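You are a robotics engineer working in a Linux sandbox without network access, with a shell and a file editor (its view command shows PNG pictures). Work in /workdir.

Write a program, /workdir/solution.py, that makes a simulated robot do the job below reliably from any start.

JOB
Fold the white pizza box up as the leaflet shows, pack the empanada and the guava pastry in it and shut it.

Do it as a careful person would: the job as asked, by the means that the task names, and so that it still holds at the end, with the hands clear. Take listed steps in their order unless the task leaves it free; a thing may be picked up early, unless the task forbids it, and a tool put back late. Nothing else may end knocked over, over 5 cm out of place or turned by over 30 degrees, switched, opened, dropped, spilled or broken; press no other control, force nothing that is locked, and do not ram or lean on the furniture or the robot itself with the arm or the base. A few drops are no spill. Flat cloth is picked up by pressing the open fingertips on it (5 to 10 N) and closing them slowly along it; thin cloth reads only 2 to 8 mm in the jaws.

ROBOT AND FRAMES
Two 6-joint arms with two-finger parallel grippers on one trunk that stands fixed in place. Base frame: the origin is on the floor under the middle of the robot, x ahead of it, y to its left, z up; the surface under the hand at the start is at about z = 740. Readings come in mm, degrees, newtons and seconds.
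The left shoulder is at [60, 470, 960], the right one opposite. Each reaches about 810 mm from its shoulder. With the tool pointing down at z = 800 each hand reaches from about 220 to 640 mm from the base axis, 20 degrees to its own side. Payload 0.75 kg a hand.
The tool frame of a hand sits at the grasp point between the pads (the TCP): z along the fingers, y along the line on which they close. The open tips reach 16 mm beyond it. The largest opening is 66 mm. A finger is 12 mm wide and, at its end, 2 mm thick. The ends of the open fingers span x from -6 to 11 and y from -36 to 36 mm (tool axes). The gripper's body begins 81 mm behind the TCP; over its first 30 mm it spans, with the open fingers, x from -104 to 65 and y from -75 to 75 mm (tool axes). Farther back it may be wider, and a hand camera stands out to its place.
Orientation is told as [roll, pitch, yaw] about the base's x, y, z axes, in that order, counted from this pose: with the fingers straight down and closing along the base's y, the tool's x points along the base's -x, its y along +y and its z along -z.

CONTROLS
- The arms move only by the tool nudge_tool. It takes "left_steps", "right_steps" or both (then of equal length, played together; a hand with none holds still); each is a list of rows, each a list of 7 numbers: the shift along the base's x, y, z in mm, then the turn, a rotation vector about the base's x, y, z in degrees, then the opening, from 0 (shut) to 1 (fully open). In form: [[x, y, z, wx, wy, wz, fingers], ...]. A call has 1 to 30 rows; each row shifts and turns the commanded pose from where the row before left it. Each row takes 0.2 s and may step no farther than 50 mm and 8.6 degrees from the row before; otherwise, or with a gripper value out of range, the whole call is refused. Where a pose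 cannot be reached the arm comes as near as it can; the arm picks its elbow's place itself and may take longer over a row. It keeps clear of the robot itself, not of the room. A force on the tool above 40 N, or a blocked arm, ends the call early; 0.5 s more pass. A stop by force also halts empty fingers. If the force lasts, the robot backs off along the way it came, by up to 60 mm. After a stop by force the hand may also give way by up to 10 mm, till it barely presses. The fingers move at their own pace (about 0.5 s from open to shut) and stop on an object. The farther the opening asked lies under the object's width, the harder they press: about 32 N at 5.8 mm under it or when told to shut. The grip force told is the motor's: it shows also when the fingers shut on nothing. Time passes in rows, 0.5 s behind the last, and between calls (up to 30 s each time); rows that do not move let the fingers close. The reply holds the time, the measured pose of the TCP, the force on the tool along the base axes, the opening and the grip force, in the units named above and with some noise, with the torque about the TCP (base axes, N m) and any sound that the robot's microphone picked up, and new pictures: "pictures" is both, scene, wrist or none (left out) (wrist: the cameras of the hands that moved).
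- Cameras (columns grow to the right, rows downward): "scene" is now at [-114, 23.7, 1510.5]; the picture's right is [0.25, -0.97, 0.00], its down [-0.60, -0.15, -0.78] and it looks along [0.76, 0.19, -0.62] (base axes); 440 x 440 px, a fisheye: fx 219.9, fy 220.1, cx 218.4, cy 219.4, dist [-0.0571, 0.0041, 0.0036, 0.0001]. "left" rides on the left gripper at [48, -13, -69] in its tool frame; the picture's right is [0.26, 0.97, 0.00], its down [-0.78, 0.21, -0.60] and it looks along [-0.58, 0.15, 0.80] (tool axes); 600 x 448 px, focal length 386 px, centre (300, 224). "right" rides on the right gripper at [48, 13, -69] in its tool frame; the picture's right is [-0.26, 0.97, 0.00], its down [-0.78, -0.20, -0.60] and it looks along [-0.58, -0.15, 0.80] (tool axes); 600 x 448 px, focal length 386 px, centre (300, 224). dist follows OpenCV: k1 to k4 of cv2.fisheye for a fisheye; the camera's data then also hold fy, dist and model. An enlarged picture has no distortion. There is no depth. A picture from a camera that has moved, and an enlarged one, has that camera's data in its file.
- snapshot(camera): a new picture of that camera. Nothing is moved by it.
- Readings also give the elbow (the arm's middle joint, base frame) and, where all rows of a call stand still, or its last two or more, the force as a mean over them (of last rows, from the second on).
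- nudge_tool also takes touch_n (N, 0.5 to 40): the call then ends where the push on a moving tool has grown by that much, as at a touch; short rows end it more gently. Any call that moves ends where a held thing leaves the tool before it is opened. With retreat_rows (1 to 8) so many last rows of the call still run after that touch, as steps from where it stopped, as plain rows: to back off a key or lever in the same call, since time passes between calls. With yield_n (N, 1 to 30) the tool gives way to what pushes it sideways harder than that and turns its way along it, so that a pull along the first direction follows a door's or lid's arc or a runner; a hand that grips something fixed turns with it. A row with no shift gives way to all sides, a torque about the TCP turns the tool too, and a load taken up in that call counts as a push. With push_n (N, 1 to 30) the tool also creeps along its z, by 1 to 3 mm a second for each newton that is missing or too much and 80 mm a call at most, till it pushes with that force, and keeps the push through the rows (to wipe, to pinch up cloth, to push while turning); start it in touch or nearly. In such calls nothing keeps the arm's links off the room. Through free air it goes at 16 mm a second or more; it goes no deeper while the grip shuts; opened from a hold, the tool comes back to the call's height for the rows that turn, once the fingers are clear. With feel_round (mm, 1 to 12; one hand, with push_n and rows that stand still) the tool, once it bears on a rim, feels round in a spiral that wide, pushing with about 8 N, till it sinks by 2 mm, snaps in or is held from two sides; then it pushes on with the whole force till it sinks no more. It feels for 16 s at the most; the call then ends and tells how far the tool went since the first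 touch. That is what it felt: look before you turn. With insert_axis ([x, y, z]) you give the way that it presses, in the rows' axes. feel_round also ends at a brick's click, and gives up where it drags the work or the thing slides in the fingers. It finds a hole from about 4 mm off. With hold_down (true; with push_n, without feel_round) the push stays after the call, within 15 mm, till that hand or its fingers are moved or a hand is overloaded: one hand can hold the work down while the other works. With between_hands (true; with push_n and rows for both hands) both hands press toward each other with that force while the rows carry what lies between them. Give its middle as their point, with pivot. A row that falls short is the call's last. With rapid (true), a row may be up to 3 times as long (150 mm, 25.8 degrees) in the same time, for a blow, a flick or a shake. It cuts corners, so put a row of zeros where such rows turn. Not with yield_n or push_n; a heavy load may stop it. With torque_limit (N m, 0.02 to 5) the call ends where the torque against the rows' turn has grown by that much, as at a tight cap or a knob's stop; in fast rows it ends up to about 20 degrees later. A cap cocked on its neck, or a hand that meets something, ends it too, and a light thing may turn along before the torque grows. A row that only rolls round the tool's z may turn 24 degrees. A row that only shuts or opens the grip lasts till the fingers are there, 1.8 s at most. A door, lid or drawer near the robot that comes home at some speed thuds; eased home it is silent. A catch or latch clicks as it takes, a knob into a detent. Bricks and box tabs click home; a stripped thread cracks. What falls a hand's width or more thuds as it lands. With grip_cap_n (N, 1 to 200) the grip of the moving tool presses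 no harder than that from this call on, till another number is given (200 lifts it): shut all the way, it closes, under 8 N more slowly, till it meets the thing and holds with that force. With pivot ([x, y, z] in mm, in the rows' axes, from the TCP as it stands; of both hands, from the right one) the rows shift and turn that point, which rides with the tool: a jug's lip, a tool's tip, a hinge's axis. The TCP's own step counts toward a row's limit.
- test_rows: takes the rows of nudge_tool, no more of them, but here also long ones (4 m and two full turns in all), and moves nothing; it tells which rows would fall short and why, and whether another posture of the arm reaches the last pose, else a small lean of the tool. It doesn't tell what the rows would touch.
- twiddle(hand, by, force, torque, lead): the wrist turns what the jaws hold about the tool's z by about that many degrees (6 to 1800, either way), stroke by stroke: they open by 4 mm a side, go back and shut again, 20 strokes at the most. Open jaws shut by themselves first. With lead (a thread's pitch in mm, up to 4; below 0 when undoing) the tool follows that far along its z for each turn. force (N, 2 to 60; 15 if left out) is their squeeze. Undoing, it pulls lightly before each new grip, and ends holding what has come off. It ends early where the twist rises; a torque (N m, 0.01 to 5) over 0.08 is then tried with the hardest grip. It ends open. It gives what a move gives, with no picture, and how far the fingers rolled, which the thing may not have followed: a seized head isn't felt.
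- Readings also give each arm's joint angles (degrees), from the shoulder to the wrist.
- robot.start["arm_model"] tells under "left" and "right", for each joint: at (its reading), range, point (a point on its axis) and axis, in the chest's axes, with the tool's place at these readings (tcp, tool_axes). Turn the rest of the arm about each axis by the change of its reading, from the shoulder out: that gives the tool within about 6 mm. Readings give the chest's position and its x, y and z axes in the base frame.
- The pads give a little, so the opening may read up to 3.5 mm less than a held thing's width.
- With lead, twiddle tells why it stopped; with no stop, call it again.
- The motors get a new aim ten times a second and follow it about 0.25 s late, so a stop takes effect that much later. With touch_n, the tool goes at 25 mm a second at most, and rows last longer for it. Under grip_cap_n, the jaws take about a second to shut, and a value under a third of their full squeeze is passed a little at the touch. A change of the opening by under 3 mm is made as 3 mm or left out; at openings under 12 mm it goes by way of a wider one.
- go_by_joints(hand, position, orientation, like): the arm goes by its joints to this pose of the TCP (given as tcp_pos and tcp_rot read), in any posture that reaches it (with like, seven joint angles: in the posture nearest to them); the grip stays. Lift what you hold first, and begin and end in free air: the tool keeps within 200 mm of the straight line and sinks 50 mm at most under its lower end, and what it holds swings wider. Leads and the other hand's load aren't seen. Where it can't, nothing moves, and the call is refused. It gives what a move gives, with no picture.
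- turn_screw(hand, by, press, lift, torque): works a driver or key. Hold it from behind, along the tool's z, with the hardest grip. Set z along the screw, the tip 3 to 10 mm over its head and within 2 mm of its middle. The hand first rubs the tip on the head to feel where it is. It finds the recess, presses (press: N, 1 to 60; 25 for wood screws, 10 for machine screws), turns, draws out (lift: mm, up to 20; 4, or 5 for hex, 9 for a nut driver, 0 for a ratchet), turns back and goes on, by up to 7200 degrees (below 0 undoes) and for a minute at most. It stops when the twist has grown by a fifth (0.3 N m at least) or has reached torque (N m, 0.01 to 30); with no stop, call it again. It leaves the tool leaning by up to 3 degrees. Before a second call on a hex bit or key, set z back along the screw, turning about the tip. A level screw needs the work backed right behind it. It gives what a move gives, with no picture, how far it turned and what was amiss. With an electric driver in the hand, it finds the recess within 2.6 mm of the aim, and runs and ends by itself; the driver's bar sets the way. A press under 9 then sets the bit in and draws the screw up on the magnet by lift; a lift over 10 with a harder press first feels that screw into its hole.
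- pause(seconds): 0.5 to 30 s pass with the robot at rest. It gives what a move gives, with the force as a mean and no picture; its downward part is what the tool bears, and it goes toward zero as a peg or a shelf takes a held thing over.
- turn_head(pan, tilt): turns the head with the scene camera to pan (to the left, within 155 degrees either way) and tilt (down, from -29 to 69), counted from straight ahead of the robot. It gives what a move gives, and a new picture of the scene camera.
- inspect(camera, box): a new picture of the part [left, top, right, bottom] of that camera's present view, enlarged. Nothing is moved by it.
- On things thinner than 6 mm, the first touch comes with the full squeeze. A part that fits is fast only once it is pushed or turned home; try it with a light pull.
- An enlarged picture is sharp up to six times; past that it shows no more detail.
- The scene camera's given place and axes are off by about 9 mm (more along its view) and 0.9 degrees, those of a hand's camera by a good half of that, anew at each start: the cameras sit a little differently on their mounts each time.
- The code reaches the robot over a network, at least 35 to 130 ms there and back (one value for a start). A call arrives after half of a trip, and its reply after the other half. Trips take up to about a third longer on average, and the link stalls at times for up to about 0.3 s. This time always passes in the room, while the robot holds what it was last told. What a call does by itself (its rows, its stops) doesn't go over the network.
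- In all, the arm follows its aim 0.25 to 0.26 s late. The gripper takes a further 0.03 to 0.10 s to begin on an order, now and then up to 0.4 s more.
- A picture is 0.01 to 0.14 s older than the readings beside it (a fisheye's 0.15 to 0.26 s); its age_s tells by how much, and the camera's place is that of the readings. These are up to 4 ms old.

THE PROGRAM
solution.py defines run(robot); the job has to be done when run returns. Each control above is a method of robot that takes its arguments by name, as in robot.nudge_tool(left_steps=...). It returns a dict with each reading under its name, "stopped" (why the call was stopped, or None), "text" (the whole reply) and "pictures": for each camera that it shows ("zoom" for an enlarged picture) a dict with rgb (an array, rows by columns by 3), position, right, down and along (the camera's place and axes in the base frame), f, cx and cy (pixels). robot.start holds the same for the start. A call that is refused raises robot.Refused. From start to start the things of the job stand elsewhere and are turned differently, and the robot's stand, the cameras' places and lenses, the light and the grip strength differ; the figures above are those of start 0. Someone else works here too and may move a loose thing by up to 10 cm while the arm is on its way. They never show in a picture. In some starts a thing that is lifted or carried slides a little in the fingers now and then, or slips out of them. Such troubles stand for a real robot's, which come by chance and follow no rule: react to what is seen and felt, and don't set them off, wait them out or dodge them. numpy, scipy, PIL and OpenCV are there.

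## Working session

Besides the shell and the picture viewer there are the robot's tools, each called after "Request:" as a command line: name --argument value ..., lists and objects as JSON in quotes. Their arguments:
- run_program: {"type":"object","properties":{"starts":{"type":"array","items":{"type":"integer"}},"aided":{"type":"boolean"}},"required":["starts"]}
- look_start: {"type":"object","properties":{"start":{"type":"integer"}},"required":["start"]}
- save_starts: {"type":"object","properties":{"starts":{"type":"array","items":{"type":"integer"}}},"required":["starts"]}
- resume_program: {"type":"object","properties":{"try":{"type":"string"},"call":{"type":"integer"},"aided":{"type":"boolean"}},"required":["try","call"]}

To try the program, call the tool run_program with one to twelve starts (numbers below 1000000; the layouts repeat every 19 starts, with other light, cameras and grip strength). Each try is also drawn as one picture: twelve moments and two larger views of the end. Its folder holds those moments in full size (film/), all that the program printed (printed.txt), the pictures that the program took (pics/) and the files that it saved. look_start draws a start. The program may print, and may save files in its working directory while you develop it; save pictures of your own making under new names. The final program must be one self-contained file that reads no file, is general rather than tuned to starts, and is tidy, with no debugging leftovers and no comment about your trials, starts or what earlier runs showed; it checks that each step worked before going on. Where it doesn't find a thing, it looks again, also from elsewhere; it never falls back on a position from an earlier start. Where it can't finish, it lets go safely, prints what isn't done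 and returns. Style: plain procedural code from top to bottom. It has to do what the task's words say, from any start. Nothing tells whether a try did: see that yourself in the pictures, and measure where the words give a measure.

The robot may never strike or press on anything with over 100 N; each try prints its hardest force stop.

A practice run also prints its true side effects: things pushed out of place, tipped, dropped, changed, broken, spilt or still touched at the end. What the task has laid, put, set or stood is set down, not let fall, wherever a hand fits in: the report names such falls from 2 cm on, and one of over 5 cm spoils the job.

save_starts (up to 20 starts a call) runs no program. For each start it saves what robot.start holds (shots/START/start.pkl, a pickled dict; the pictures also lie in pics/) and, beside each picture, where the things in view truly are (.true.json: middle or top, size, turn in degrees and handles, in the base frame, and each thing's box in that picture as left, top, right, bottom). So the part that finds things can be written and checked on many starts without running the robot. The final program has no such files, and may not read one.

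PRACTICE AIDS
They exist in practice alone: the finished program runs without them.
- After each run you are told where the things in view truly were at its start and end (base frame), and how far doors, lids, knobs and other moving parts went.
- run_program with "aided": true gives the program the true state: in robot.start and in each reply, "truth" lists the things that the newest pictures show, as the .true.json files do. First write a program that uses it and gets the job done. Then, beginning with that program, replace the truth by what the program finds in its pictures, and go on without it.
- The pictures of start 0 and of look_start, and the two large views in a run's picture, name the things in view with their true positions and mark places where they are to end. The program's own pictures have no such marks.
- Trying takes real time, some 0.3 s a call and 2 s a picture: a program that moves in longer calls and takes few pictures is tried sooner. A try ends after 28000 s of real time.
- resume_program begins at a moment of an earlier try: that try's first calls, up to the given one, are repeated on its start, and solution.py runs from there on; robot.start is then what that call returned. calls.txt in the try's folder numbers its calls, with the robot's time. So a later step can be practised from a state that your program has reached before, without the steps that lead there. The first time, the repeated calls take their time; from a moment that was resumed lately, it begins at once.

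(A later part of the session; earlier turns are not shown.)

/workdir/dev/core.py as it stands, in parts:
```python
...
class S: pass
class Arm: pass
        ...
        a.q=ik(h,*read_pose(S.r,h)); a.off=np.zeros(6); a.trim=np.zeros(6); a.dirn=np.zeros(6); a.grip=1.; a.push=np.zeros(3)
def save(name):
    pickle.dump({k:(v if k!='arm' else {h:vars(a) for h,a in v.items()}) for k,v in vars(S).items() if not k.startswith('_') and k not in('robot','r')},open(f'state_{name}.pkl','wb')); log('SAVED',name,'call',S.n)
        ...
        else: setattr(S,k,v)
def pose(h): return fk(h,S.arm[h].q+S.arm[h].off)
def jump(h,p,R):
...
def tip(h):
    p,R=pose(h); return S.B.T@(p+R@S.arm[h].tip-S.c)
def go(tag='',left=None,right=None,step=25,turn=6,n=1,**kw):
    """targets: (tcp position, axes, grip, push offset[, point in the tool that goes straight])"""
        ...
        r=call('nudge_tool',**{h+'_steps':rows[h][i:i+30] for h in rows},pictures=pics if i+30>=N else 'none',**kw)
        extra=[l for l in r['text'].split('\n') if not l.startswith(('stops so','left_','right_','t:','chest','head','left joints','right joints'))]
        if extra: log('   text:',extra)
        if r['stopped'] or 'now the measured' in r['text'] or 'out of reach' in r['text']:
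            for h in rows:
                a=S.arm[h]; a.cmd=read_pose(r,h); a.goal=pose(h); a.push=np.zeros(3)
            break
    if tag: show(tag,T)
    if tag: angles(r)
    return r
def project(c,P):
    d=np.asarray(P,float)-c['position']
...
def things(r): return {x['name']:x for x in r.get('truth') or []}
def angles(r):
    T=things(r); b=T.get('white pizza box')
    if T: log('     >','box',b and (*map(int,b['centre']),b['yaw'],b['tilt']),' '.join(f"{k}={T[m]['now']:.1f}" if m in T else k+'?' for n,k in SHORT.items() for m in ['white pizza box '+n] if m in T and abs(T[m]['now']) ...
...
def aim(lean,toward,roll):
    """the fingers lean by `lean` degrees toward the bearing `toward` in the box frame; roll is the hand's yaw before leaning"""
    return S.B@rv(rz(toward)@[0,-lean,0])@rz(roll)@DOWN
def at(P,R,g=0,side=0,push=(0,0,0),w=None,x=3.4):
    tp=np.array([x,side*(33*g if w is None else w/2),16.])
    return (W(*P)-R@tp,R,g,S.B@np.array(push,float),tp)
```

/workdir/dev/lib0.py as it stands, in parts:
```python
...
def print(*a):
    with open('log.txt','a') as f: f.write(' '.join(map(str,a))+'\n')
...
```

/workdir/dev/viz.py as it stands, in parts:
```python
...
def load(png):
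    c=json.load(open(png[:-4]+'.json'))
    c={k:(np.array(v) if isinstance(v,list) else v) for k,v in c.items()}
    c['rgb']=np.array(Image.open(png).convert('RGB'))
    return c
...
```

```bash
cd /workdir; cat dev/see.py; cat dev/cal.py; cat dev/e6.py; cat dev/mk.sh dev/l.sh dev/m.py
```

```text
TABLE=740.
CARD=2.9
HALF=[(61,334.5),(72.5,296),(77.5,295.5),(77.5,288),(116.5,273),(116.5,183),(110,170),(101,156.5),(91,146),(85,141.5),(77.5,140),(77.5,134),(81,134),(81,84),(84.5,84),(84.5,138),(117,138),(127.3,118),(127.3,83.5),(129,83.5),(129,-83),(127.3,-83),(127,-123),(116.5,-142),(84.5,-142),(84.5,-83),(82,-83),(82,-134.5),(78.5,-134.5),(75.5,-186),(61.5,-186),(60,-189),(29,-189),(27.5,-186)]
OUTLINE=np.array(HALF+[(-u,v) for u,v in HALF[::-1]])
SLOT=np.array([(26.5,-77),(26.5,-81.5),(63,-81.5),(63,-77)])
def rim(poly,step=4.):
    """Points along a polygon's edges, with the normals that point to the card's side."""
    P,N=[],[]
    for a,b in zip(poly,np.roll(poly,-1,0)):
        L=np.linalg.norm(b-a); t=(b-a)/max(L,1e-6)
        for s in np.arange(2.5,L-2,step) if L>8 else []:
            P.append([*(a+t*s),CARD]); N.append([t[1],-t[0],0])
    return np.array(P),np.array(N)
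RIM_P,RIM_N=(np.vstack(x) for x in zip(rim(OUTLINE),rim(SLOT),rim(SLOT[::-1]*[-1,1])))
RIM_FINE=(abs(abs(RIM_P[:,0])-83)<3)&(abs(RIM_P[:,1])<139)|(abs(RIM_P[:,0])<65)&(abs(RIM_P[:,1]+79)<5)
def placed(box,P):
    return np.asarray(P,float)@rz(box[2]).T+[box[0],box[1],TABLE]
def shifted(c,p,R):
    """The camera after a turn R about its own place and a shift p."""
    return dict(c,position=c['position']+p,right=R@c['right'],down=R@c['down'],along=R@c['along'])
def carried(c,old,new):
    """The camera after the frame that it rides on went from one pose to another."""
    R=new[1]@old[1].T
    return shifted(c,new[0]+R@(c['position']-old[0])-c['position'],R)
HOME_FRAME=(np.zeros(3),np.eye(3))
def take(h,r=None):
    r=r or call('snapshot',camera=h)
    c=carried(r['pictures'][h],read_pose(r,h),HOME_FRAME)
    return dict(c,hand=h,q=ik(h,*read_pose(r,h)))
def true_cam(c,off=None,mount=None):
    if 'hand' not in c:
        m=S.head if mount is None else mount
        return shifted(c,m[:3],rv(m[3:]))
    a=S.arm[c['hand']]; m=a.mount if mount is None else mount
    return carried(shifted(c,m[:3],rv(m[3:])),HOME_FRAME,fk(c['hand'],c['q']+(a.off if off is None else off)))
def dark_parts(c):
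    v=c['rgb'].max(2)
    m=cv2.morphologyEx((v<.36*np.percentile(v,92)).astype(np.uint8),cv2.MORPH_OPEN,np.ones((11,11)))
    return cv2.dilate(m,np.ones((7,7)))
def prepared(c):
    if 'white' not in c:
        b=cv2.GaussianBlur(c['rgb'][...,2].astype(np.float32),(0,0),.8)
        c['white']=b*200/np.percentile(b,92); c['dark']=dark_parts(c)
    return c
def top_view(c,img,xs,ys,z):
    X,Y=np.meshgrid(xs,ys,indexing='ij'); P=np.stack([X,Y,0*X+z],-1)
    uv=project(c,P).astype(np.float32); h,w=img.shape[:2]
    seen=(uv>2).all(-1)&(uv<[w-3,h-3]).all(-1)&((P-c['position'])@c['along']>20)
    return cv2.remap(img,uv[...,0],uv[...,1],cv2.INTER_LINEAR),seen
def match_blank(c,centre,span,yaws):
    """Best place and yaw of the flat blank's outline in a picture, within span of centre."""
    s=3.; n=int((span+350)/s); xs=centre[0]+np.arange(-n,n+1)*s; ys=centre[1]+np.arange(-n,n+1)*s
    white,seen=top_view(c,c['white'],xs,ys,TABLE+CARD); dark,_=top_view(c,c['dark'],xs,ys,TABLE+CARD)
    good=cv2.erode((seen&(dark==0)).astype(np.uint8),np.ones((5,5)))
    white=cv2.GaussianBlur(white,(0,0),1.)
    g=np.stack(np.gradient(white),-1)*good[...,None]; m=np.linalg.norm(g,axis=-1,keepdims=True)
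    g=cv2.GaussianBlur((g*m/(m*m+25)).astype(np.float32),(0,0),1.5)
    best=(-1e9,); k=int(350/s)
    for yaw in yaws:
        T=np.zeros((2*k+1,2*k+1,2),np.float32); ij=np.round((RIM_P[~RIM_FINE]@rz(yaw).T)[:,:2]/s).astype(int)+k
        np.add.at(T,(ij[:,0],ij[:,1]),(RIM_N[~RIM_FINE]@rz(yaw).T)[:,:2])
        score=cv2.matchTemplate(g,T,cv2.TM_CCORR); i,j=np.unravel_index(score.argmax(),score.shape)
        best=max(best,(float(score[i,j]),xs[i+k],ys[j+k],yaw))
    return np.array(best[1:]),best[0]
def find_edges(c,X,N,T,w,img=None,least=10):
    """For model points X (tangent T, brighter toward N) the nearest edge in the picture, within w pixels."""
    uv=project(c,X); t=project(c,X+T)-uv; n=np.c_[t[:,1],-t[:,0]]/(np.linalg.norm(t,axis=1)[:,None]+1e-9)
    n*=np.where(((project(c,X+N)-uv)*n).sum(1)<0,-1,1)[:,None]
    s=np.arange(-w-1,w+1.1,.5); Q=uv[:,None]+n[:,None]*s[None,:,None]; at=[Q[...,1],Q[...,0]]
    v=map_coordinates(c['white'] if img is None else img,at,order=1,cval=np.nan)
    bad=np.isnan(v)|(map_coordinates(c['dark'],at,order=0,cval=1)>0 if img is None else False)
    g=np.where(bad[:,4:]|bad[:,:-4],0,v[:,4:]-v[:,:-4]); s=s[2:-2]; i=np.arange(len(g))
    k=np.clip((g*np.exp(-.5*(s/w)**2)).argmax(1),1,len(s)-2)
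    seen=~bad[:,len(s)//2+2]&((X-c['position'])@c['along']>30)
    off=s[k]+np.clip(.25*(g[i,k-1]-g[i,k+1])/np.minimum(g[i,k-1]-2*g[i,k]+g[i,k+1],-1e-6),-.5,.5)
    return uv+n*off[:,None],n,seen&(g[i,k]>least),seen
def misfit(c,X,uv,n): return ((project(c,X)-uv)*n).sum(1)
def trace_blank(c,box,wide=True,widths=(24,16,10,6,4,3)):
    """Lays the outline on a picture; gives the edge points that agree with it, and their share of those in view."""
    X=placed(box,RIM_P); N=RIM_N@rz(box[2]).T; T=np.cross(N,[0,0,1]); x=np.zeros(6)
    if wide:
        found,_=match_blank(c,box[:2],60,box[2]+np.arange(-10,10.1,2))
        c=carried(c,(placed(found,[0,0,0]),rz(found[2])),(placed(box,[0,0,0]),rz(box[2])))
    for w in widths:
        uv,n,ok,seen=find_edges(shifted(c,x[:3],rv(x[3:])),X,N,T,w); ok&=~RIM_FINE|(w<7)
        x=least_squares(lambda y:np.r_[misfit(shifted(c,y[:3],rv(y[3:])),X[ok],uv[ok],n[ok]),y[:3]/20,y[3:]/4],x,loss='cauchy',f_scale=max(.7,w/6),max_nfev=15).x
    ok&=abs(misfit(shifted(c,x[:3],rv(x[3:])),X,uv,n))<1.5
    return (RIM_P[ok],uv[ok],n[ok]),ok.sum()/max(seen.sum(),150)
def finger_edges():
    X,N,T=[],[],[]
    for s in(-1,1):
        a,b=np.array([-1.53,33*s,16]),np.array([8.29,33*s,16])
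        for p,d,n in((a,b-a,[0,0,1]),(a,[-10.5,2.8*s,-30],[-1,0,0]),(b+[0,2*s,0],[4.5,9.4*s,-22],[.3,s,.5])):
            for f in np.linspace(.15,.9,12): X.append(p+f*np.array(d)); N.append(n); T.append(np.array(d)/np.linalg.norm(d))
    return np.array(X),np.array(N,float),np.array(T)
def fit_mount(views):
    """How a hand's camera sits on its mount, from the open fingers, which stand still in all its pictures."""
    c=views[0]; X,N,T=finger_edges()
    img=cv2.GaussianBlur(np.mean([v['rgb'].mean(2) for v in views],0).astype(np.float32),(0,0),.8)
    img=np.sqrt(img/np.percentile(img,90))*200; best=None
    for z in(-8,0,8):
        x=np.array([0,0,z,0,0,0.])
        for w in(60,45,30,18,10,5,3):
            uv,n,ok,_=find_edges(shifted(c,x[:3],rv(x[3:])),X,N,T,w,img,8)
            x=least_squares(lambda y:np.r_[misfit(shifted(c,y[:3],rv(y[3:])),X[ok],uv[ok],n[ok]),y[:3]/8,y[3:]/.6*(1+w/4)],x,loss='soft_l1',f_scale=max(.5,w/10)).x
        good=(ok&(abs(misfit(shifted(c,x[:3],rv(x[3:])),X,uv,n))<1)).mean()
        if best is None or good>best[1]: best=(x,good)
        if good>.9: break
    return best
TYPICAL=np.array([40,22,95,5,62,-20.])
def adjust(views):
    """Joint offsets, camera mounts and the blank's place that explain all traced outlines at once."""
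    hands=list(SIDE); X=finger_edges()[0][[0,11,36,47]]
    def unpack(x): return x[:3],x[3:9],{h:(x[9+12*i:15+12*i],x[15+12*i:21+12*i]) for i,h in enumerate(hands)}
    def tips(c,m): return (X-c['position']-m[:3])@rv(m[3:])
    first={v['hand']:v for v in views if 'hand' in v}
    def residuals(x):
        box,head,arms=unpack(x); out=[head[:3]/7,head[3:]/.7]
        for v in views:
            cam=true_cam(v,*arms[v['hand']]) if 'hand' in v else true_cam(v,mount=head)
            P,uv,n=v['edges']; out.append(misfit(cam,placed(box,P),uv,n)*.3)
        for h,(off,m) in arms.items():
            out+=[off/[2,1.5,2,4,3,4.],m[3:]/.35,jac(h,TYPICAL)[:3]@np.radians(off)/4]
            out.append((tips(first[h],m)-tips(first[h],S.arm[h].by_fingers)).ravel()/.25 if h in first else m[:3])
        return np.concatenate(out)
    x=least_squares(residuals,np.r_[S.box,S.head,*[np.r_[S.arm[h].off,S.arm[h].mount] for h in hands]],max_nfev=12)
    S.box,S.head,arms=unpack(x.x)
    for h in hands: S.arm[h].off,S.arm[h].mount=arms[h]
    return np.sqrt(np.mean(x.fun**2))/.3
def upright(lean,toward,roll): return rv(rz(toward)@[0,-lean,0])@rz(roll)@DOWN
def set_box(box):
    S.box=np.array(box,float); S.c=placed(S.box,[0,0,0]); S.B=rz(S.box[2])
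def free(p,R,g=1.): return (np.array(p,float),R,g,np.zeros(3),np.zeros(3))
def view_pose(h,P,R,d):
    s=SIDE[h]; p=P-R@(np.array([-.58,-.15*s,.8])*d+[48,13*s,-69]); home=np.array([60,-470*s,0])
    while reach(h,p,R)>555: p=p+5*np.r_[(home-p)[:2],0]/np.linalg.norm((home-p)[:2])
    return free(p,R)
def calibrate():
    set_box([380,90,0]); S.head=np.zeros(6)
    for h,s in SIDE.items(): jump(h,[300,-430*s,1000],rz(50*s)@DOWN)
    head(10,55)
    sc=prepared(zoom([380,70,TABLE],95))
    box,score=match_blank(sc,(380,90),220,np.arange(-60,61,3)); set_box(box)
    sc['edges'],share=trace_blank(sc,S.box); views=[sc]; log('blank',box,score,share)
    for i,(lean,toward,roll,d,v) in enumerate(((5,90,75,330,0),(12,150,35,270,-10),(15,20,110,280,20))):
        r=go(pictures='wrist',step=40,turn=7.5,rest=1,**{h:view_pose(h,W(0,50-s*(70+v),0),upright(lean,toward*s,roll*s),d) for h,s in SIDE.items()})
        for h,a in S.arm.items():
            v=prepared(take(h,r)); views.append(v)
            if i!=1: a.mount,good=fit_mount([v for v in views if v.get('hand')==h]); a.by_fingers=a.mount; log(h,'mount',a.mount,good)
            v['edges'],v['share']=trace_blank(true_cam(v),S.box,i==0,(24,16,10,6,4,3)); log(h,'%.2f'%v['share'],len(v['edges'][0]))
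            a.goal=fk(h,ik(h,*a.goal)-a.off)
        rms=adjust([v for v in views if v.get('share',1)>.7]); set_box(S.box)
        for h,a in S.arm.items(): a.goal=fk(h,ik(h,*a.goal)+a.off); log(h,a.off,a.mount)
        log('rms',rms,S.box,S.head)
def run(robot):
    restore(robot,'/workdir/runs/010_start9/state_a.pkl')
    RH=aim(30,90,90)
    R0=aim(12,180,-90)
    go('pre',left=at((138,30,25),R0,1,1),step=40)
    go('pre',right=at((-10,-55,25),RH,1),step=40,pictures='scene')
    go('hold',left=[at((138,30,4),R0,1,1),at((138,30,.5),R0,1,1,push=(0,0,-3))],right=[at((-10,-55,8),RH,1),at((-10,-55,3.5),RH,1,push=(0,0,-20))],step=8)
    go('push',left=at((129,30,.5),R0,1,1,push=(-10,0,-2)),n=3)
    u,v,z0=tip('left')
    for z in (4,6,8,10,12):
        go('tap',left=at((129,30,z),R0,1,1,push=(-10,0,0)),n=2)
        if tip('left')[2]>z0+1.6: break
    go('out',left=at((u+3,30,tip('left')[2]+1),R0,1,1),n=4)
    go('push',left=[at((u+3,30,.5),R0,1,1,push=(0,0,-4)),at((u,30,.5),R0,1,1,push=(-10,0,-3))],n=2)
    u,v,_=tip('left'); u-=47.5
    def arc(a,r=47.5,f=8,g=3):
        t=np.radians(a); return at((u+r*np.cos(t),30,.5+r*np.sin(t)),R0,1,1,push=(-f*np.cos(t)-g*np.sin(t),0,g*np.cos(t)*min(1,a/15)))
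    for a in (15,30,45):
        go('a%d'%a,left=arc(a),step=3)
        if things(S.r)['white pizza box right side']['now']<2: return
    go('a60',left=arc(60,40,0),step=4,pictures='wrist')
    go('out',left=arc(25,40,0,0),step=8)
    for a in (90,105,115,125):
        go('a%d'%a,left=[arc(min(a,b),38,0) for b in range(60,130,15)],step=10)
        go('out',left=arc(a-45,38,0,0),step=8)
    go('wait',left=arc(60,38,0,0),n=20,pictures='wrist')
#!/bin/bash
cd /workdir/dev; cat "$@" > ../solution.py; python3 -m py_compile ../solution.py
#!/bin/bash
r=$(ls -d /workdir/runs/${1}* | tail -1); echo $r; cut -c1-260 $r/log.txt | sed -z 's/\n     >/ >/g'; cat $r/printed.txt | tail -8
import sys,glob
sys.path.insert(0,'/workdir/dev')
from viz import *
import argparse
a=argparse.ArgumentParser(); a.add_argument('run',nargs='?',default='last'); a.add_argument('-p',default='*'); a.add_argument('-c',type=int,default=3); a.add_argument('-w',type=int,default=500); a.add_argument('-a',type=int,default=1); a.add_argument('-b',type=int,default=9999); a.add_argument('-s',type=int,default=1)
a=a.parse_args()
run=sorted(glob.glob('/workdir/runs/*'))[-1] if a.run=='last' else sorted(glob.glob('/workdir/runs/'+a.run+'*'))[-1]
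fs=[f for f in sorted(glob.glob(run+'/pics/*'+a.p+'*.png')) if a.a<=int(os.path.basename(f).split('_')[0])<=a.b][::a.s]
print(run,len(fs))
montage(fs,'/workdir/pics/m.png',a.c,a.w)
```

```bash
cd /workdir; dev/l.sh 019; ls runs/019_start9 runs/019_start9/film start0/pics pics; cat runs/019_start9/calls.txt | tail -30
```

```text
/workdir/runs/019_start9
9 pre l at 138.5,30.0,24.8 err 0.5,0.0,-0.2 F -15,6,2 w66 r559  > box (366, 150, 741, -13.0, 0) 
10 pre r at -9.6,-53.8,28.1 err 0.4,1.2,3.1 F -4,-12,3 w66 r535  > box (366, 150, 741, -13.0, 0) 
11 hold l at 138.0,31.6,-0.0 err -0.0,1.6,-0.5 F -8,5,12 w65 r558 
11 hold r at -10.6,-54.8,3.1 err -0.6,0.2,-0.4 F 0,2,22 w66 r535  > box (366, 150, 741, -13.0, 0) 
12 push l at 130.1,30.1,0.4 err 1.1,0.1,-0.1 F 18,-3,1 w66 r550  > box (366, 150, 741, -13.0, 0) 
13 tap l at 127.9,31.8,1.0 err -1.1,1.8,-3.0 F 11,2,-4 w66 r550  > box (365, 151, 741, -12.0, 0) 
14 tap l at 127.7,31.9,1.1 err -1.3,1.9,-4.9 F 19,-4,-5 w66 r550  > box (365, 151, 741, -12.0, 0) RS=0.5
15 tap l at 127.5,32.1,1.3 err -1.5,2.1,-6.7 F 13,1,-5 w66 r550  > box (365, 152, 741, -12.0, 0) RS=0.7
16 tap l at 127.2,32.5,1.5 err -1.8,2.5,-8.5 F 16,-1,-7 w66 r550  > box (364, 152, 741, -12.0, 0) RS=1.1
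17 tap l at 126.3,33.2,2.3 err -2.7,3.2,-9.7 F 10,2,-6 w66 r550  > box (364, 152, 741, -12.0, 0) RS=2.3
18 out l at 136.1,30.5,3.4 err 2.9,0.5,0.1 F -15,6,3 w66 r555  > box (364, 152, 741, -12.0, 0) RS=1.1
19 push l at 130.0,29.9,0.6 err -0.1,-0.1,0.1 F 19,-4,4 w66 r550  > box (364, 152, 741, -12.0, 0) RS=1.1
20 a15 l at 124.6,30.3,5.8 err -3.7,0.3,-7.0 F 17,-4,-8 w66 r549  > box (363, 153, 741, -11.0, 0) RS=7.2
21 a30 l at 121.2,32.5,14.0 err -2.5,2.5,-10.2 F 22,-4,-8 w66 r545  > box (361, 154, 741, -10.0, 0) RS=16.8
22 a45 l at 115.4,33.3,25.5 err -0.7,3.3,-8.6 F 21,-4,-5 w66 r540  > box (361, 154, 741, -10.0, 0) RS=32.6
23 a60 l at 107.4,33.2,35.4 err 4.9,3.2,0.2 F 22,-5,-2 w66 r528  > box (361, 154, 741, -10.0, 0) RS=47.3
24 out l at 120.2,31.9,16.2 err 1.5,1.9,-1.2 F -14,6,1 w66 r541  > box (361, 154, 741, -10.0, 0) RS=20.8
25 a90 l at 83.6,31.2,35.8 err 1.1,1.2,-2.7 F 19,-4,-2 w66 r509  > box (361, 154, 741, -10.0, 0) RS=76.8
26 out l at 109.6,30.2,26.2 err 0.3,0.2,-1.2 F -14,6,2 w66 r533  > box (361, 154, 741, -10.0, 0) RS=42.0
27 a105 l at 74.4,30.0,35.8 err 1.7,-0.0,-1.4 F 13,-4,-3 w66 r500  > box (361, 154, 741, -10.0, 0) RS=90.7
28 out l at 102.0,30.6,32.4 err 0.5,0.6,-1.0 F -13,5,1 w66 r526  > box (361, 154, 741, -10.0, 0) RS=54.3
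29 a115 l at 68.4,30.2,33.6 err 2.0,0.2,-1.3 F 16,-4,-1 w66 r494  > box (361, 154, 741, -10.0, 0) RS=101.2
30 out l at 96.6,31.3,34.4 err 1.1,1.3,-1.8 F -13,6,1 w66 r521  > box (361, 154, 741, -10.0, 0) RS=61.4
31 a125 l at 65.1,29.9,31.8 err 1.6,-0.1,-1.6 F 15,-6,-1 w66 r492  > box (360, 154, 741, -10.0, 0) RS=107.9
32 out l at 90.0,30.3,36.4 err 0.9,0.3,-1.6 F -13,5,-0 w66 r515  > box (360, 154, 741, -10.0, 0) RS=69.8
33 wait l at 101.6,29.7,33.2 err 0.1,-0.3,-0.2 F -13,5,1 w66 r526  > box (361, 154, 741, -10.0, 0) RS=55.1
pics:
all_scene.png
m.png

runs/019_start9:
calls.txt
film
film.png
log.txt
pics
printed.txt
solution.py

runs/019_start9/film:
00_14s.png
01_20s.png
02_20s.png
03_26s.png
04_33s.png
05_39s.png
06_39s.png
07_44s.png
08_50s.png
09_56s.png
10_56s.png
11_56s.png

start0/pics:
000_left.json
000_left.png
000_right.json
000_right.png
000_scene.json
000_scene.png
4 5.3 s inspect
5 8.7 s nudge_tool
6 11.0 s nudge_tool
7 14.2 s nudge_tool
8 16.7 s nudge_tool
9 18.8 s nudge_tool
10 20.2 s nudge_tool
11 21.7 s nudge_tool
12 22.9 s nudge_tool
13 23.9 s nudge_tool
14 24.9 s nudge_tool
15 25.9 s nudge_tool
16 27.0 s nudge_tool
17 28.0 s nudge_tool
18 29.4 s nudge_tool
19 30.8 s nudge_tool
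20 32.5 s nudge_tool
21 34.1 s nudge_tool
22 35.8 s nudge_tool
23 37.2 s nudge_tool
24 38.6 s nudge_tool
25 40.6 s nudge_tool
26 42.1 s nudge_tool
27 43.7 s nudge_tool
28 45.1 s nudge_tool
29 46.7 s nudge_tool
30 48.2 s nudge_tool
31 49.9 s nudge_tool
32 51.3 s nudge_tool
33 55.9 s nudge_tool
```

View /workdir/start0/pics/000_scene.png

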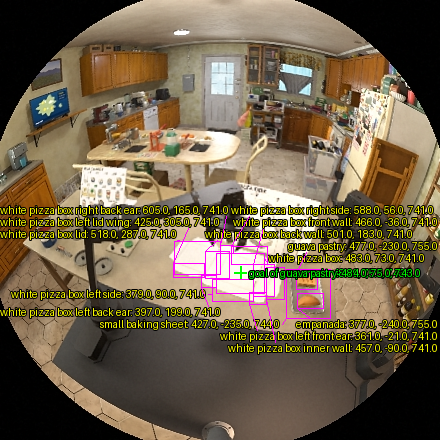

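View /workdir/runs/019_start9/film/11_56s.png

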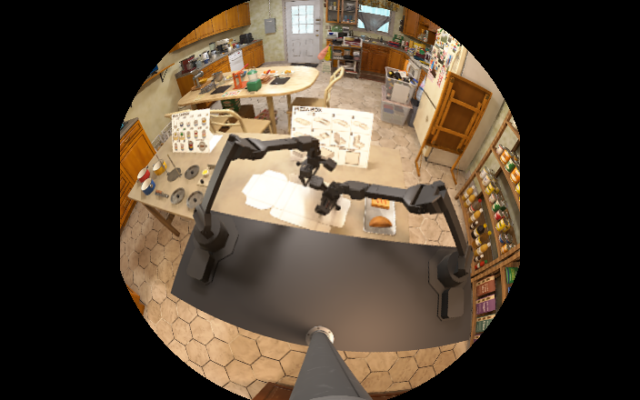

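```bash
cd /workdir; ls runs/002_start0/pics runs/003_start9/pics runs/004_start8/pics runs/019_start9/pics| head -80; cat shots/9/pics/*scene*.true.json | python3 -c "
import json,sys
d=json.load(sys.stdin)
for x in (d if isinstance(d,list) else d.get('things',d)): print(x)"
```

```text
runs/002_start0/pics:
000_left.json
000_left.png
000_right.json
000_right.png
000_scene.json
000_scene.png
002_scene.json
002_scene.png
003_zoom.json
003_zoom.png
004_zoom.json
004_zoom.png
005_zoom.json
005_zoom.png
006_zoom.json
006_zoom.png
007_zoom.json
007_zoom.png
008_zoom.json
008_zoom.png

runs/003_start9/pics:
000_left.json
000_left.png
000_right.json
000_right.png
000_scene.json
000_scene.png
001_scene.json
001_scene.png
008_zoom.json
008_zoom.png
023_right.json
023_right.png
024_zoom.json
024_zoom.png
025_right.json
025_right.png
027_zoom.json
027_zoom.png
028_right.json
028_right.png
029_zoom.json
029_zoom.png
030_right.json
030_right.png
031_zoom.json
031_zoom.png
032_right.json
032_right.png
034_zoom.json
034_zoom.png

runs/004_start8/pics:
000_left.json
000_left.png
000_right.json
000_right.png
000_scene.json
000_scene.png
001_scene.json
001_scene.png
003_left.json
003_left.png
003_right.json
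003_right.png
011_right.json
011_right.png
012_zoom.json
012_zoom.png
014_right.json
014_right.png
016_right.json
016_right.png
017_right.json
017_right.png
018_right.json
018_right.png
019_right.json
{'name': 'white pizza box', 'centre': [366.0, 150.0, 741.0], 'size': [163.0, 173.0, 3.0], 'yaw': -13.0, 'tilt': 0, 'foot_top_z': [740.0, 743.0], 'box': [146, 207, 194, 244]}
{'name': 'empanada', 'centre': [306.0, -184.0, 755.0], 'size': [110.0, 56.0, 22.0], 'yaw': -84.0, 'tilt': 0, 'foot_top_z': [744.0, 766.0], 'box': [242, 223, 267, 237]}
{'name': 'white pizza box inside', 'top': [367.0, 152.0, 743.0], 'size': [136.0, 136.0], 'yaw': -13.0}
{'name': 'guava pastry', 'centre': [406.0, -183.0, 755.0], 'size': [90.0, 52.0, 23.0], 'yaw': -94.0, 'tilt': 0, 'foot_top_z': [744.0, 767.0], 'box': [237, 203, 260, 215]}
{'name': 'small baking sheet', 'centre': [356.0, -184.0, 744.0], 'size': [150.0, 220.0, 8.0], 'yaw': -90.0, 'tilt': 0, 'foot_top_z': [740.0, 748.0], 'box': [229, 199, 273, 245]}
{'name': 'white pizza box inner wall', 'centre': [330.0, -11.0, 741.0], 'handles': [[326.0, -26.0, 741.0]], 'moves': 'turns', 'axis': [-0.98, 0.22, 0.0], 'pivot': [335.0, 13.0, 741.0], 'now': 0.0, 'shut_open': [90.0, 0.0], 'box': [201, 213, 217, 247]}
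{'name': 'white pizza box wall top', 'centre': [336.0, 16.0, 741.0], 'moves': 'turns', 'axis': [-0.98, 0.22, 0.0], 'pivot': [337.0, 19.0, 741.0], 'now': -0.0, 'shut_open': [90.0, 0.0]}
{'name': 'white pizza box front wall', 'centre': [342.0, 42.0, 741.0], 'moves': 'turns', 'axis': [-0.98, 0.22, 0.0], 'pivot': [347.0, 66.0, 741.0], 'now': -0.0, 'shut_open': [90.0, 0.0], 'box': [187, 211, 206, 247]}
{'name': 'white pizza box right front ear', 'centre': [444.0, 17.0, 741.0], 'handles': [[435.0, -4.0, 741.0]], 'moves': 'turns', 'axis': [-0.98, 0.22, 0.0], 'pivot': [452.0, 46.0, 741.0], 'now': -0.0, 'shut_open': [90.0, 0.0], 'box': [194, 203, 209, 211]}
{'name': 'white pizza box left side', 'centre': [263.0, 174.0, 741.0], 'moves': 'turns', 'axis': [0.22, 0.98, 0.0], 'pivot': [287.0, 169.0, 741.0], 'now': 0.0, 'shut_open': [90.0, 0.0], 'box': [143, 239, 186, 256]}
{'name': 'white pizza box left front ear', 'centre': [239.0, 64.0, 741.0], 'handles': [[243.0, 40.0, 741.0]], 'moves': 'turns', 'axis': [-0.98, 0.22, 0.0], 'pivot': [244.0, 93.0, 741.0], 'now': -0.0, 'shut_open': [90.0, 0.0], 'box': [183, 245, 201, 255]}
{'name': 'white pizza box back wall', 'centre': [391.0, 258.0, 741.0], 'moves': 'turns', 'axis': [0.98, -0.22, 0.0], 'pivot': [386.0, 235.0, 741.0], 'now': -0.0, 'shut_open': [90.0, 0.0], 'box': [136, 206, 156, 239]}
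{'name': 'white pizza box right side', 'centre': [469.0, 127.0, 741.0], 'moves': 'turns', 'axis': [-0.22, -0.98, 0.0], 'pivot': [446.0, 132.0, 741.0], 'now': 0.0, 'shut_open': [90.0, 0.0], 'box': [157, 198, 197, 211]}
{'name': 'white pizza box left back ear', 'centre': [288.0, 281.0, 741.0], 'handles': [[302.0, 299.0, 741.0]], 'moves': 'turns', 'axis': [0.98, -0.22, 0.0], 'pivot': [281.0, 255.0, 741.0], 'now': 0.0, 'shut_open': [90.0, 0.0], 'box': [132, 237, 147, 248]}
{'name': 'white pizza box right back ear', 'centre': [494.0, 235.0, 741.0], 'handles': [[494.0, 255.0, 741.0]], 'moves': 'turns', 'axis': [0.98, -0.22, 0.0], 'pivot': [488.0, 208.0, 741.0], 'now': 0.0, 'shut_open': [90.0, 0.0], 'box': [146, 198, 160, 206]}
{'name': 'white pizza box lid', 'centre': [414.0, 361.0, 741.0], 'moves': 'turns', 'axis': [0.98, -0.22, 0.0], 'pivot': [396.0, 282.0, 741.0], 'now': 0.0, 'shut_open': [90.0, 0.0], 'box': [105, 202, 146, 236]}
```

```bash
cd /workdir; python3 dev/m.py 002 -p zoom -c 3 -w 660
```

```text
/workdir/runs/002_start0 6
```

View /workdir/pics/m.png

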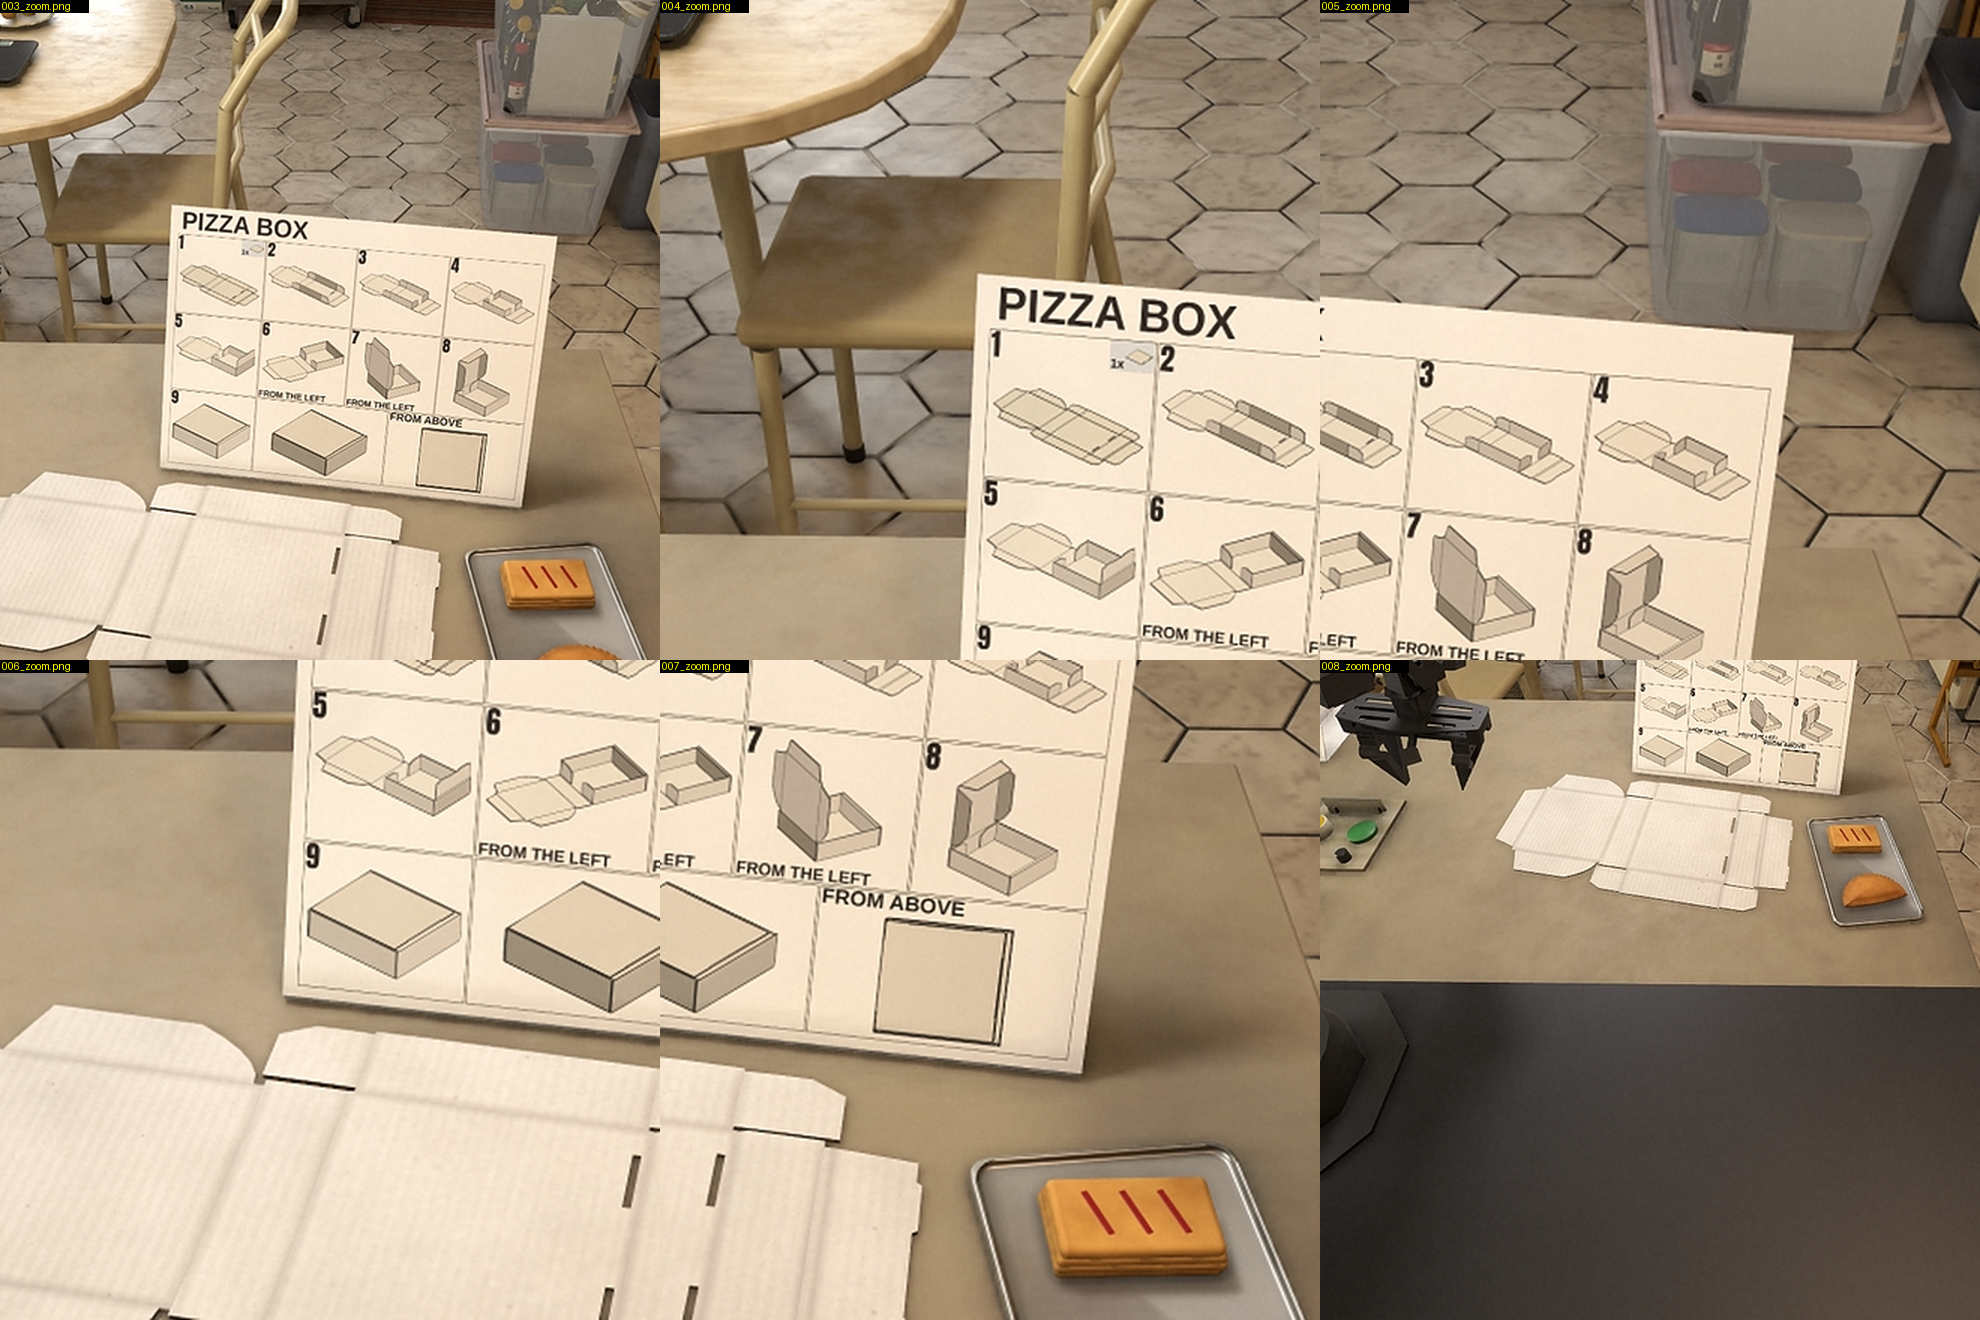

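```bash
cd /workdir/dev; python3 - <<'E'
import re
s=open('core.py').read()
old=s[s.index("def save(name):"):s.index("def pose(h)")]
new='''def save(name=None):
    import os
    os.makedirs('st',exist_ok=True)
    pickle.dump({k:(v if k!='arm' else {h:vars(a) for h,a in v.items()}) for k,v in vars(S).items() if not k.startswith('_') and k not in('robot','r','scene')},open(f'st_{S.n}.pkl','wb'))
def restore(robot,run,n=None):
    import glob
    S.robot=robot; S.r=robot.start
    path=run if n is None else glob.glob(f'/workdir/runs/{run}_*/st_{n}.pkl')[0]
    for k,v in pickle.load(open(path,'rb')).items():
        if k=='arm':
            S.arm={h:Arm() for h in v}
            for h in v: vars(S.arm[h]).update(v[h])
        else: setattr(S,k,v)
'''.replace("    import os\n    os.makedirs('st',exist_ok=True)\n","")
s=s.replace(old,new)
s=s.replace("    if tag: angles(r)\n    return r","    if tag: angles(r)\n    save()\n    return r")
open('core.py','w').write(s)
E
cat > e6.py <<'E'
def run(robot):
    restore(robot,'/workdir/runs/010_start9/state_a.pkl')
    RH=aim(30,90,90)
    R0=aim(12,180,-90)
    go('pre',left=at((138,30,25),R0,1,1),step=40)
    go('pre',right=at((-25,-55,25),RH,1),step=40,pictures='scene')
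    go('hold',left=[at((138,30,4),R0,1,1),at((138,30,.5),R0,1,1,push=(0,0,-3))],right=[at((-25,-55,8),RH,1),at((-25,-55,3.5),RH,1,push=(0,0,-20))],step=8)
    go('push',left=at((129,30,.5),R0,1,1,push=(-10,0,-2)),n=3)
    u,v,z0=tip('left')
    for z in (6,9,12,14):
        go('tap',left=at((129,30,z),R0,1,1,push=(-10,0,0)),n=2)
        if tip('left')[2]>z0+1.6: break
    go('out',left=at((u+3,30,tip('left')[2]+1),R0,1,1),n=4)
    go('push',left=[at((u+3,30,.5),R0,1,1,push=(0,0,-4)),at((u,30,.5),R0,1,1,push=(-10,0,-3))],n=2)
    u,v,_=tip('left'); u-=47.5
    def arc(a,r=47.5,f=8,g=3):
        t=np.radians(a); return at((u+r*np.cos(t),30,.5+r*np.sin(t)),R0,1,1,push=(-f*np.cos(t)-g*np.sin(t),0,g*np.cos(t)*min(1,a/15)))
    for a in (15,30,45):
        go('a%d'%a,left=arc(a),step=3)
        if things(S.r)['white pizza box right side']['now']<2: return
    go('a60',left=arc(60,40,0),step=4)
    for a in (105,135,160,175):
        go('a%d'%a,left=[arc(min(a,b),38,0) for b in range(60,a+15,15)],step=12)
        go('out',left=[arc(b,38,0,0) for b in range(a-15,20,-15)]+[at((u+55,30,6),R0,1,1)],step=12)
        go('wait',left=at((u+55,30,3),R0,1,1),n=8)
        go('in',left=[arc(5,40,0,0),arc(30,38,0,0)],step=12)
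    go('a175',left=[arc(min(175,b),38,0) for b in range(60,190,15)],step=12)
    go('hold',left=at((u-25,30,7),R0,1,1,push=(0,0,-15)),n=3,rest=20,pictures='wrist')
    go('out',left=[arc(b,38,0,0) for b in range(160,20,-15)]+[at((u+55,30,6),R0,1,1)],step=12)
    go('wait',left=at((u+55,30,3),R0,1,1),n=25)
E
./mk.sh core.py see.py cal.py e6.py
```

```text
(no output)
```

Request:
resume_program --try "010_start9" --call 8 --aided true

```text
start 9: the program ran to its end; ended at 85 s after 32 calls; force stops 0; side effects: takeout is still touched; picture: runs/020_start9/film.png
truly, at the start (base frame, mm): white pizza box middle [366.0, 150.0, 741.0], turned -13.0 degrees; empanada middle [306.0, -184.0, 755.0], turned -84.0 degrees; white pizza box inside top [367.0, 152.0, 743.0], turned -13.0 degrees; guava pastry middle [406.0, -183.0, 755.0], turned -94.0 degrees; small baking sheet middle [356.0, -184.0, 744.0], turned -90.0 degrees; white pizza box inner wall middle [330.0, -11.0, 741.0], turned to 0.0 degrees (shut 90.0, open 0.0); white pizza box wall top middle [336.0, 16.0, 741.0], turned to -0.0 degrees (shut 90.0, open 0.0); white pizza box front wall middle [342.0, 42.0, 741.0], turned to -0.0 degrees (shut 90.0, open 0.0); white pizza box right front ear middle [444.0, 17.0, 741.0], turned to -0.0 degrees (shut 90.0, open 0.0); white pizza box left side middle [263.0, 174.0, 741.0], turned to 0.0 degrees (shut 90.0, open 0.0); white pizza box left front ear middle [239.0, 64.0, 741.0], turned to -0.0 degrees (shut 90.0, open 0.0); white pizza box back wall middle [391.0, 258.0, 741.0], turned to -0.0 degrees (shut 90.0, open 0.0); white pizza box right side middle [469.0, 127.0, 741.0], turned to 0.0 degrees (shut 90.0, open 0.0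); white pizza box left back ear middle [288.0, 281.0, 741.0], turned to 0.0 degrees (shut 90.0, open 0.0); white pizza box right back ear middle [494.0, 235.0, 741.0], turned to 0.0 degrees (shut 90.0, open 0.0); white pizza box lid middle [414.0, 361.0, 741.0], turned to 0.0 degrees (shut 90.0, open 0.0)
truly, at the end (base frame, mm): white pizza box middle [359.0, 156.0, 741.0], turned -9.0 degrees; empanada middle [306.0, -184.0, 755.0], turned -84.0 degrees; white pizza box inside top [359.0, 158.0, 743.0], turned -9.0 degrees; guava pastry middle [406.0, -183.0, 755.0], turned -94.0 degrees; white pizza box right side middle [444.0, 143.0, 765.0], turned to 79.5 degrees (shut 90.0, open 0.0); white pizza box front wall middle [342.0, 47.0, 742.0], turned to 0.0 degrees (shut 90.0, open 0.0); white pizza box wall top middle [338.0, 20.0, 742.0], turned to -0.0 degrees (shut 90.0, open 0.0); white pizza box right back ear middle [463.0, 252.0, 765.0], turned to -5.3 degrees (shut 90.0, open 0.0); white pizza box left front ear middle [237.0, 62.0, 742.0], turned to 0.0 degrees (shut 90.0, open 0.0); white pizza box left side middle [255.0, 173.0, 742.0], turned to 0.1 degrees (shut 90.0, open 0.0); white pizza box inner wall middle [334.0, -7.0, 742.0], turned to -0.0 degrees (shut 90.0, open 0.0); white pizza box right front ear middle [429.0, 32.0, 765.0], turned to -5.3 degrees (shut 90.0, open 0.0); white pizza box back wall middle [376.0, 266.0, 741.0], turned to 0.0 degrees (shut 90.0, open 0.0); white pizza box left back ear middle [272.0, 282.0, 742.0], turned to 0.1 degrees (shut 90.0, open 0.0); white pizza box right lid wing middle [488.0, 358.0, 742.0], turned to 0.0 degrees (shut 90.0, open 0.0); white pizza box lid middle [393.0, 370.0, 742.0], turned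 to -0.0 degrees (shut 90.0, open 0.0)
truly, parts that move: white pizza box inner wall turns from 90 (shut) to 0 (open) degrees: 0 at the start, 0 to 0 on the way, -0 at the end; white pizza box wall top turns from 90 (shut) to 0 (open) degrees: -0 at the start, -0 to -0 on the way, -0 at the end; white pizza box front wall turns from 90 (shut) to 0 (open) degrees: -0 at the start, -0 to -0 on the way, 0 at the end; white pizza box right front ear turns from 90 (shut) to 0 (open) degrees: -0 at the start, -16.4 to -0 on the way, -5.3 at the end; white pizza box left side turns from 90 (shut) to 0 (open) degrees: 0 at the start, 0 to 0.1 on the way, 0.1 at the end; white pizza box left front ear turns from 90 (shut) to 0 (open) degrees: -0 at the start, -0 to -0 on the way, 0 at the end; white pizza box back wall turns from 90 (shut) to 0 (open) degrees: -0 at the start, -0 to 0.1 on the way, 0 at the end; white pizza box right side turns from 90 (shut) to 0 (open) degrees: 0 at the start, 0 to 141.6 on the way, 79.5 at the end
```

```bash
cd /workdir; dev/l.sh
```

```text
/workdir/runs/020_start9
9 pre l at 137.3,30.3,25.0 err -0.7,0.3,0.0 F -14,6,2 w66 r557  > box (366, 150, 741, -13.0, 0) 
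10 pre r at -25.0,-53.9,28.2 err -0.0,1.1,3.2 F -4,-11,2 w66 r531  > box (366, 150, 741, -13.0, 0) 
11 hold l at 138.0,31.6,0.3 err -0.0,1.6,-0.2 F 2,-0,11 w66 r557 
11 hold r at -26.0,-54.8,3.5 err -1.0,0.2,-0.0 F 0,1,19 w66 r531  > box (366, 150, 741, -13.0, 0) 
12 push l at 130.0,29.9,0.5 err 1.0,-0.1,-0.0 F 21,-4,3 w66 r550  > box (366, 150, 741, -13.0, 0) 
13 tap l at 127.2,32.5,1.3 err -1.8,2.5,-4.7 F 6,5,-4 w66 r550  > box (364, 152, 741, -12.0, 0) RS=0.5
14 tap l at 126.5,33.3,2.1 err -2.5,3.3,-6.9 F 18,-1,-5 w66 r550  > box (364, 152, 741, -12.0, 0) RS=1.7
15 out l at 133.9,30.1,2.3 err 0.9,0.1,-0.8 F -14,6,3 w66 r553  > box (364, 152, 741, -12.0, 0) RS=1.4
16 push l at 129.2,28.9,0.3 err -0.8,-1.1,-0.2 F 20,-4,5 w66 r550  > box (364, 152, 741, -12.0, 0) RS=1.4
17 a15 l at 124.5,31.1,5.6 err -3.1,1.1,-7.2 F 19,-3,-8 w66 r548  > box (363, 153, 741, -11.0, 0) RS=7.2
18 a30 l at 120.8,33.3,15.1 err -2.1,3.3,-9.1 F 23,-4,-9 w66 r545  > box (362, 154, 742, -10.0, 0) RS=18.8
19 a45 l at 114.2,34.2,27.1 err -1.1,4.2,-7.0 F 23,-4,-5 w66 r538  > box (361, 155, 741, -10.0, 0) RS=34.7
20 a60 l at 107.1,34.3,35.0 err 5.4,4.3,-0.1 F 22,-4,-1 w66 r527  > box (361, 155, 741, -10.0, 0) RS=47.4
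21 a105 l at 75.4,31.8,36.5 err 3.5,1.8,-0.7 F 17,-3,0 w66 r500  > box (361, 155, 741, -10.0, 0) RS=89.7
22 out l at 137.3,31.0,5.6 err 0.5,1.0,-0.4 F -16,6,2 w66 r557  > box (361, 155, 741, -10.0, 0) RS=43.2
23 wait l at 137.3,30.7,1.7 err 0.6,0.7,-1.3 F -15,6,3 w66 r556  > box (361, 155, 741, -10.0, 0) RS=43.2
24 in l at 111.3,29.3,11.6 err -3.3,-0.7,-7.9 F 14,-5,-6 w66 r537  > box (361, 155, 741, -10.0, 0) RS=43.2
25 a135 l at 56.0,28.6,26.9 err 1.2,-1.4,-0.5 F 15,-5,-1 w66 r484  > box (361, 155, 741, -10.0, 0) RS=127.5
26 out l at 137.2,31.7,5.6 err 0.5,1.7,-0.4 F -15,6,3 w66 r556  > box (361, 155, 741, -10.0, 0) RS=63.2
27 wait l at 138.3,29.6,4.1 err 1.6,-0.4,1.1 F 1,0,3 w66 r556  > box (361, 155, 741, -10.0, 0) RS=63.2
28 in l at 111.3,29.9,12.7 err -3.3,-0.1,-6.8 F 14,-6,-5 w66 r536  > box (361, 155, 741, -10.0, 0) RS=63.2
29 a160 l at 53.4,28.8,21.2 err 7.4,-1.2,7.7 F 6,-2,16 w66 r476  > box (361, 155, 741, -10.0, 0) RS=138.0 RBE=-5.8 RFE=-5.8
30 out l at 136.3,31.5,4.9 err -0.4,1.5,-1.1 F -17,6,2 w66 r555  > box (361, 155, 741, -10.0, 0) RS=70.0 RBE=-0.8 RFE=-0.7
31 wait l at 136.5,30.3,1.7 err -0.2,0.3,-1.3 F -15,6,2 w66 r557  > box (361, 155, 741, -10.0, 0) RS=70.0 RBE=-0.8 RFE=-0.7
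32 in l at 110.8,30.5,12.4 err -3.8,0.5,-7.1 F 14,-6,-5 w66 r535  > box (361, 155, 741, -10.0, 0) RS=70.0 RBE=-0.8 RFE=-0.7
33 a175 l at 54.3,27.9,18.8 err 10.4,-2.1,14.9 F 10,-2,22 w66 r474  > box (361, 155, 741, -10.0, 0) RS=140.7 RBE=-10.9 RFE=-10.9
34 out l at 136.5,30.9,6.3 err -0.2,0.9,0.3 F -15,6,2 w66 r556  > box (361, 155, 741, -10.0, 0) RS=75.2 RBE=-1.6 RFE=-1.6
35 wait l at 138.4,29.8,3.9 err 1.7,-0.2,0.9 F -4,2,4 w66 r558  > box (361, 155, 741, -10.0, 0) RS=75.2 RBE=-1.6 RFE=-1.6
36 in l at 111.6,30.7,12.7 err -3.1,0.7,-6.8 F 14,-6,-5 w66 r536  > box (361, 155, 741, -10.0, 0) RS=75.2 RBE=-1.6 RFE=-1.6
37 a175 l at 53.7,27.6,18.7 err 9.8,-2.4,14.9 F 8,-2,21 w66 r474  > box (361, 155, 741, -10.0, 0) RS=141.3 RBE=-12.7 RFE=-12.7
38 hold l at 62.2,28.2,11.7 err 5.5,-1.8,4.7 F -5,2,21 w66 r486  > box (361, 155, 741, -10.0, 0) RS=141.6 RBE=-16.3 RFE=-16.4
39 out l at 135.8,31.4,5.8 err -1.0,1.4,-0.2 F -16,6,2 w66 r555  > box (359, 156, 741, -9.0, 0) RS=83.0 RBE=-5.3 RFE=-5.3
40 wait l at 137.8,30.1,5.1 err 1.1,0.1,2.1 F 4,-1,1 w66 r556  > box (359, 156, 741, -9.0, 0) RS=79.5 RBE=-5.3 RFE=-5.3
```

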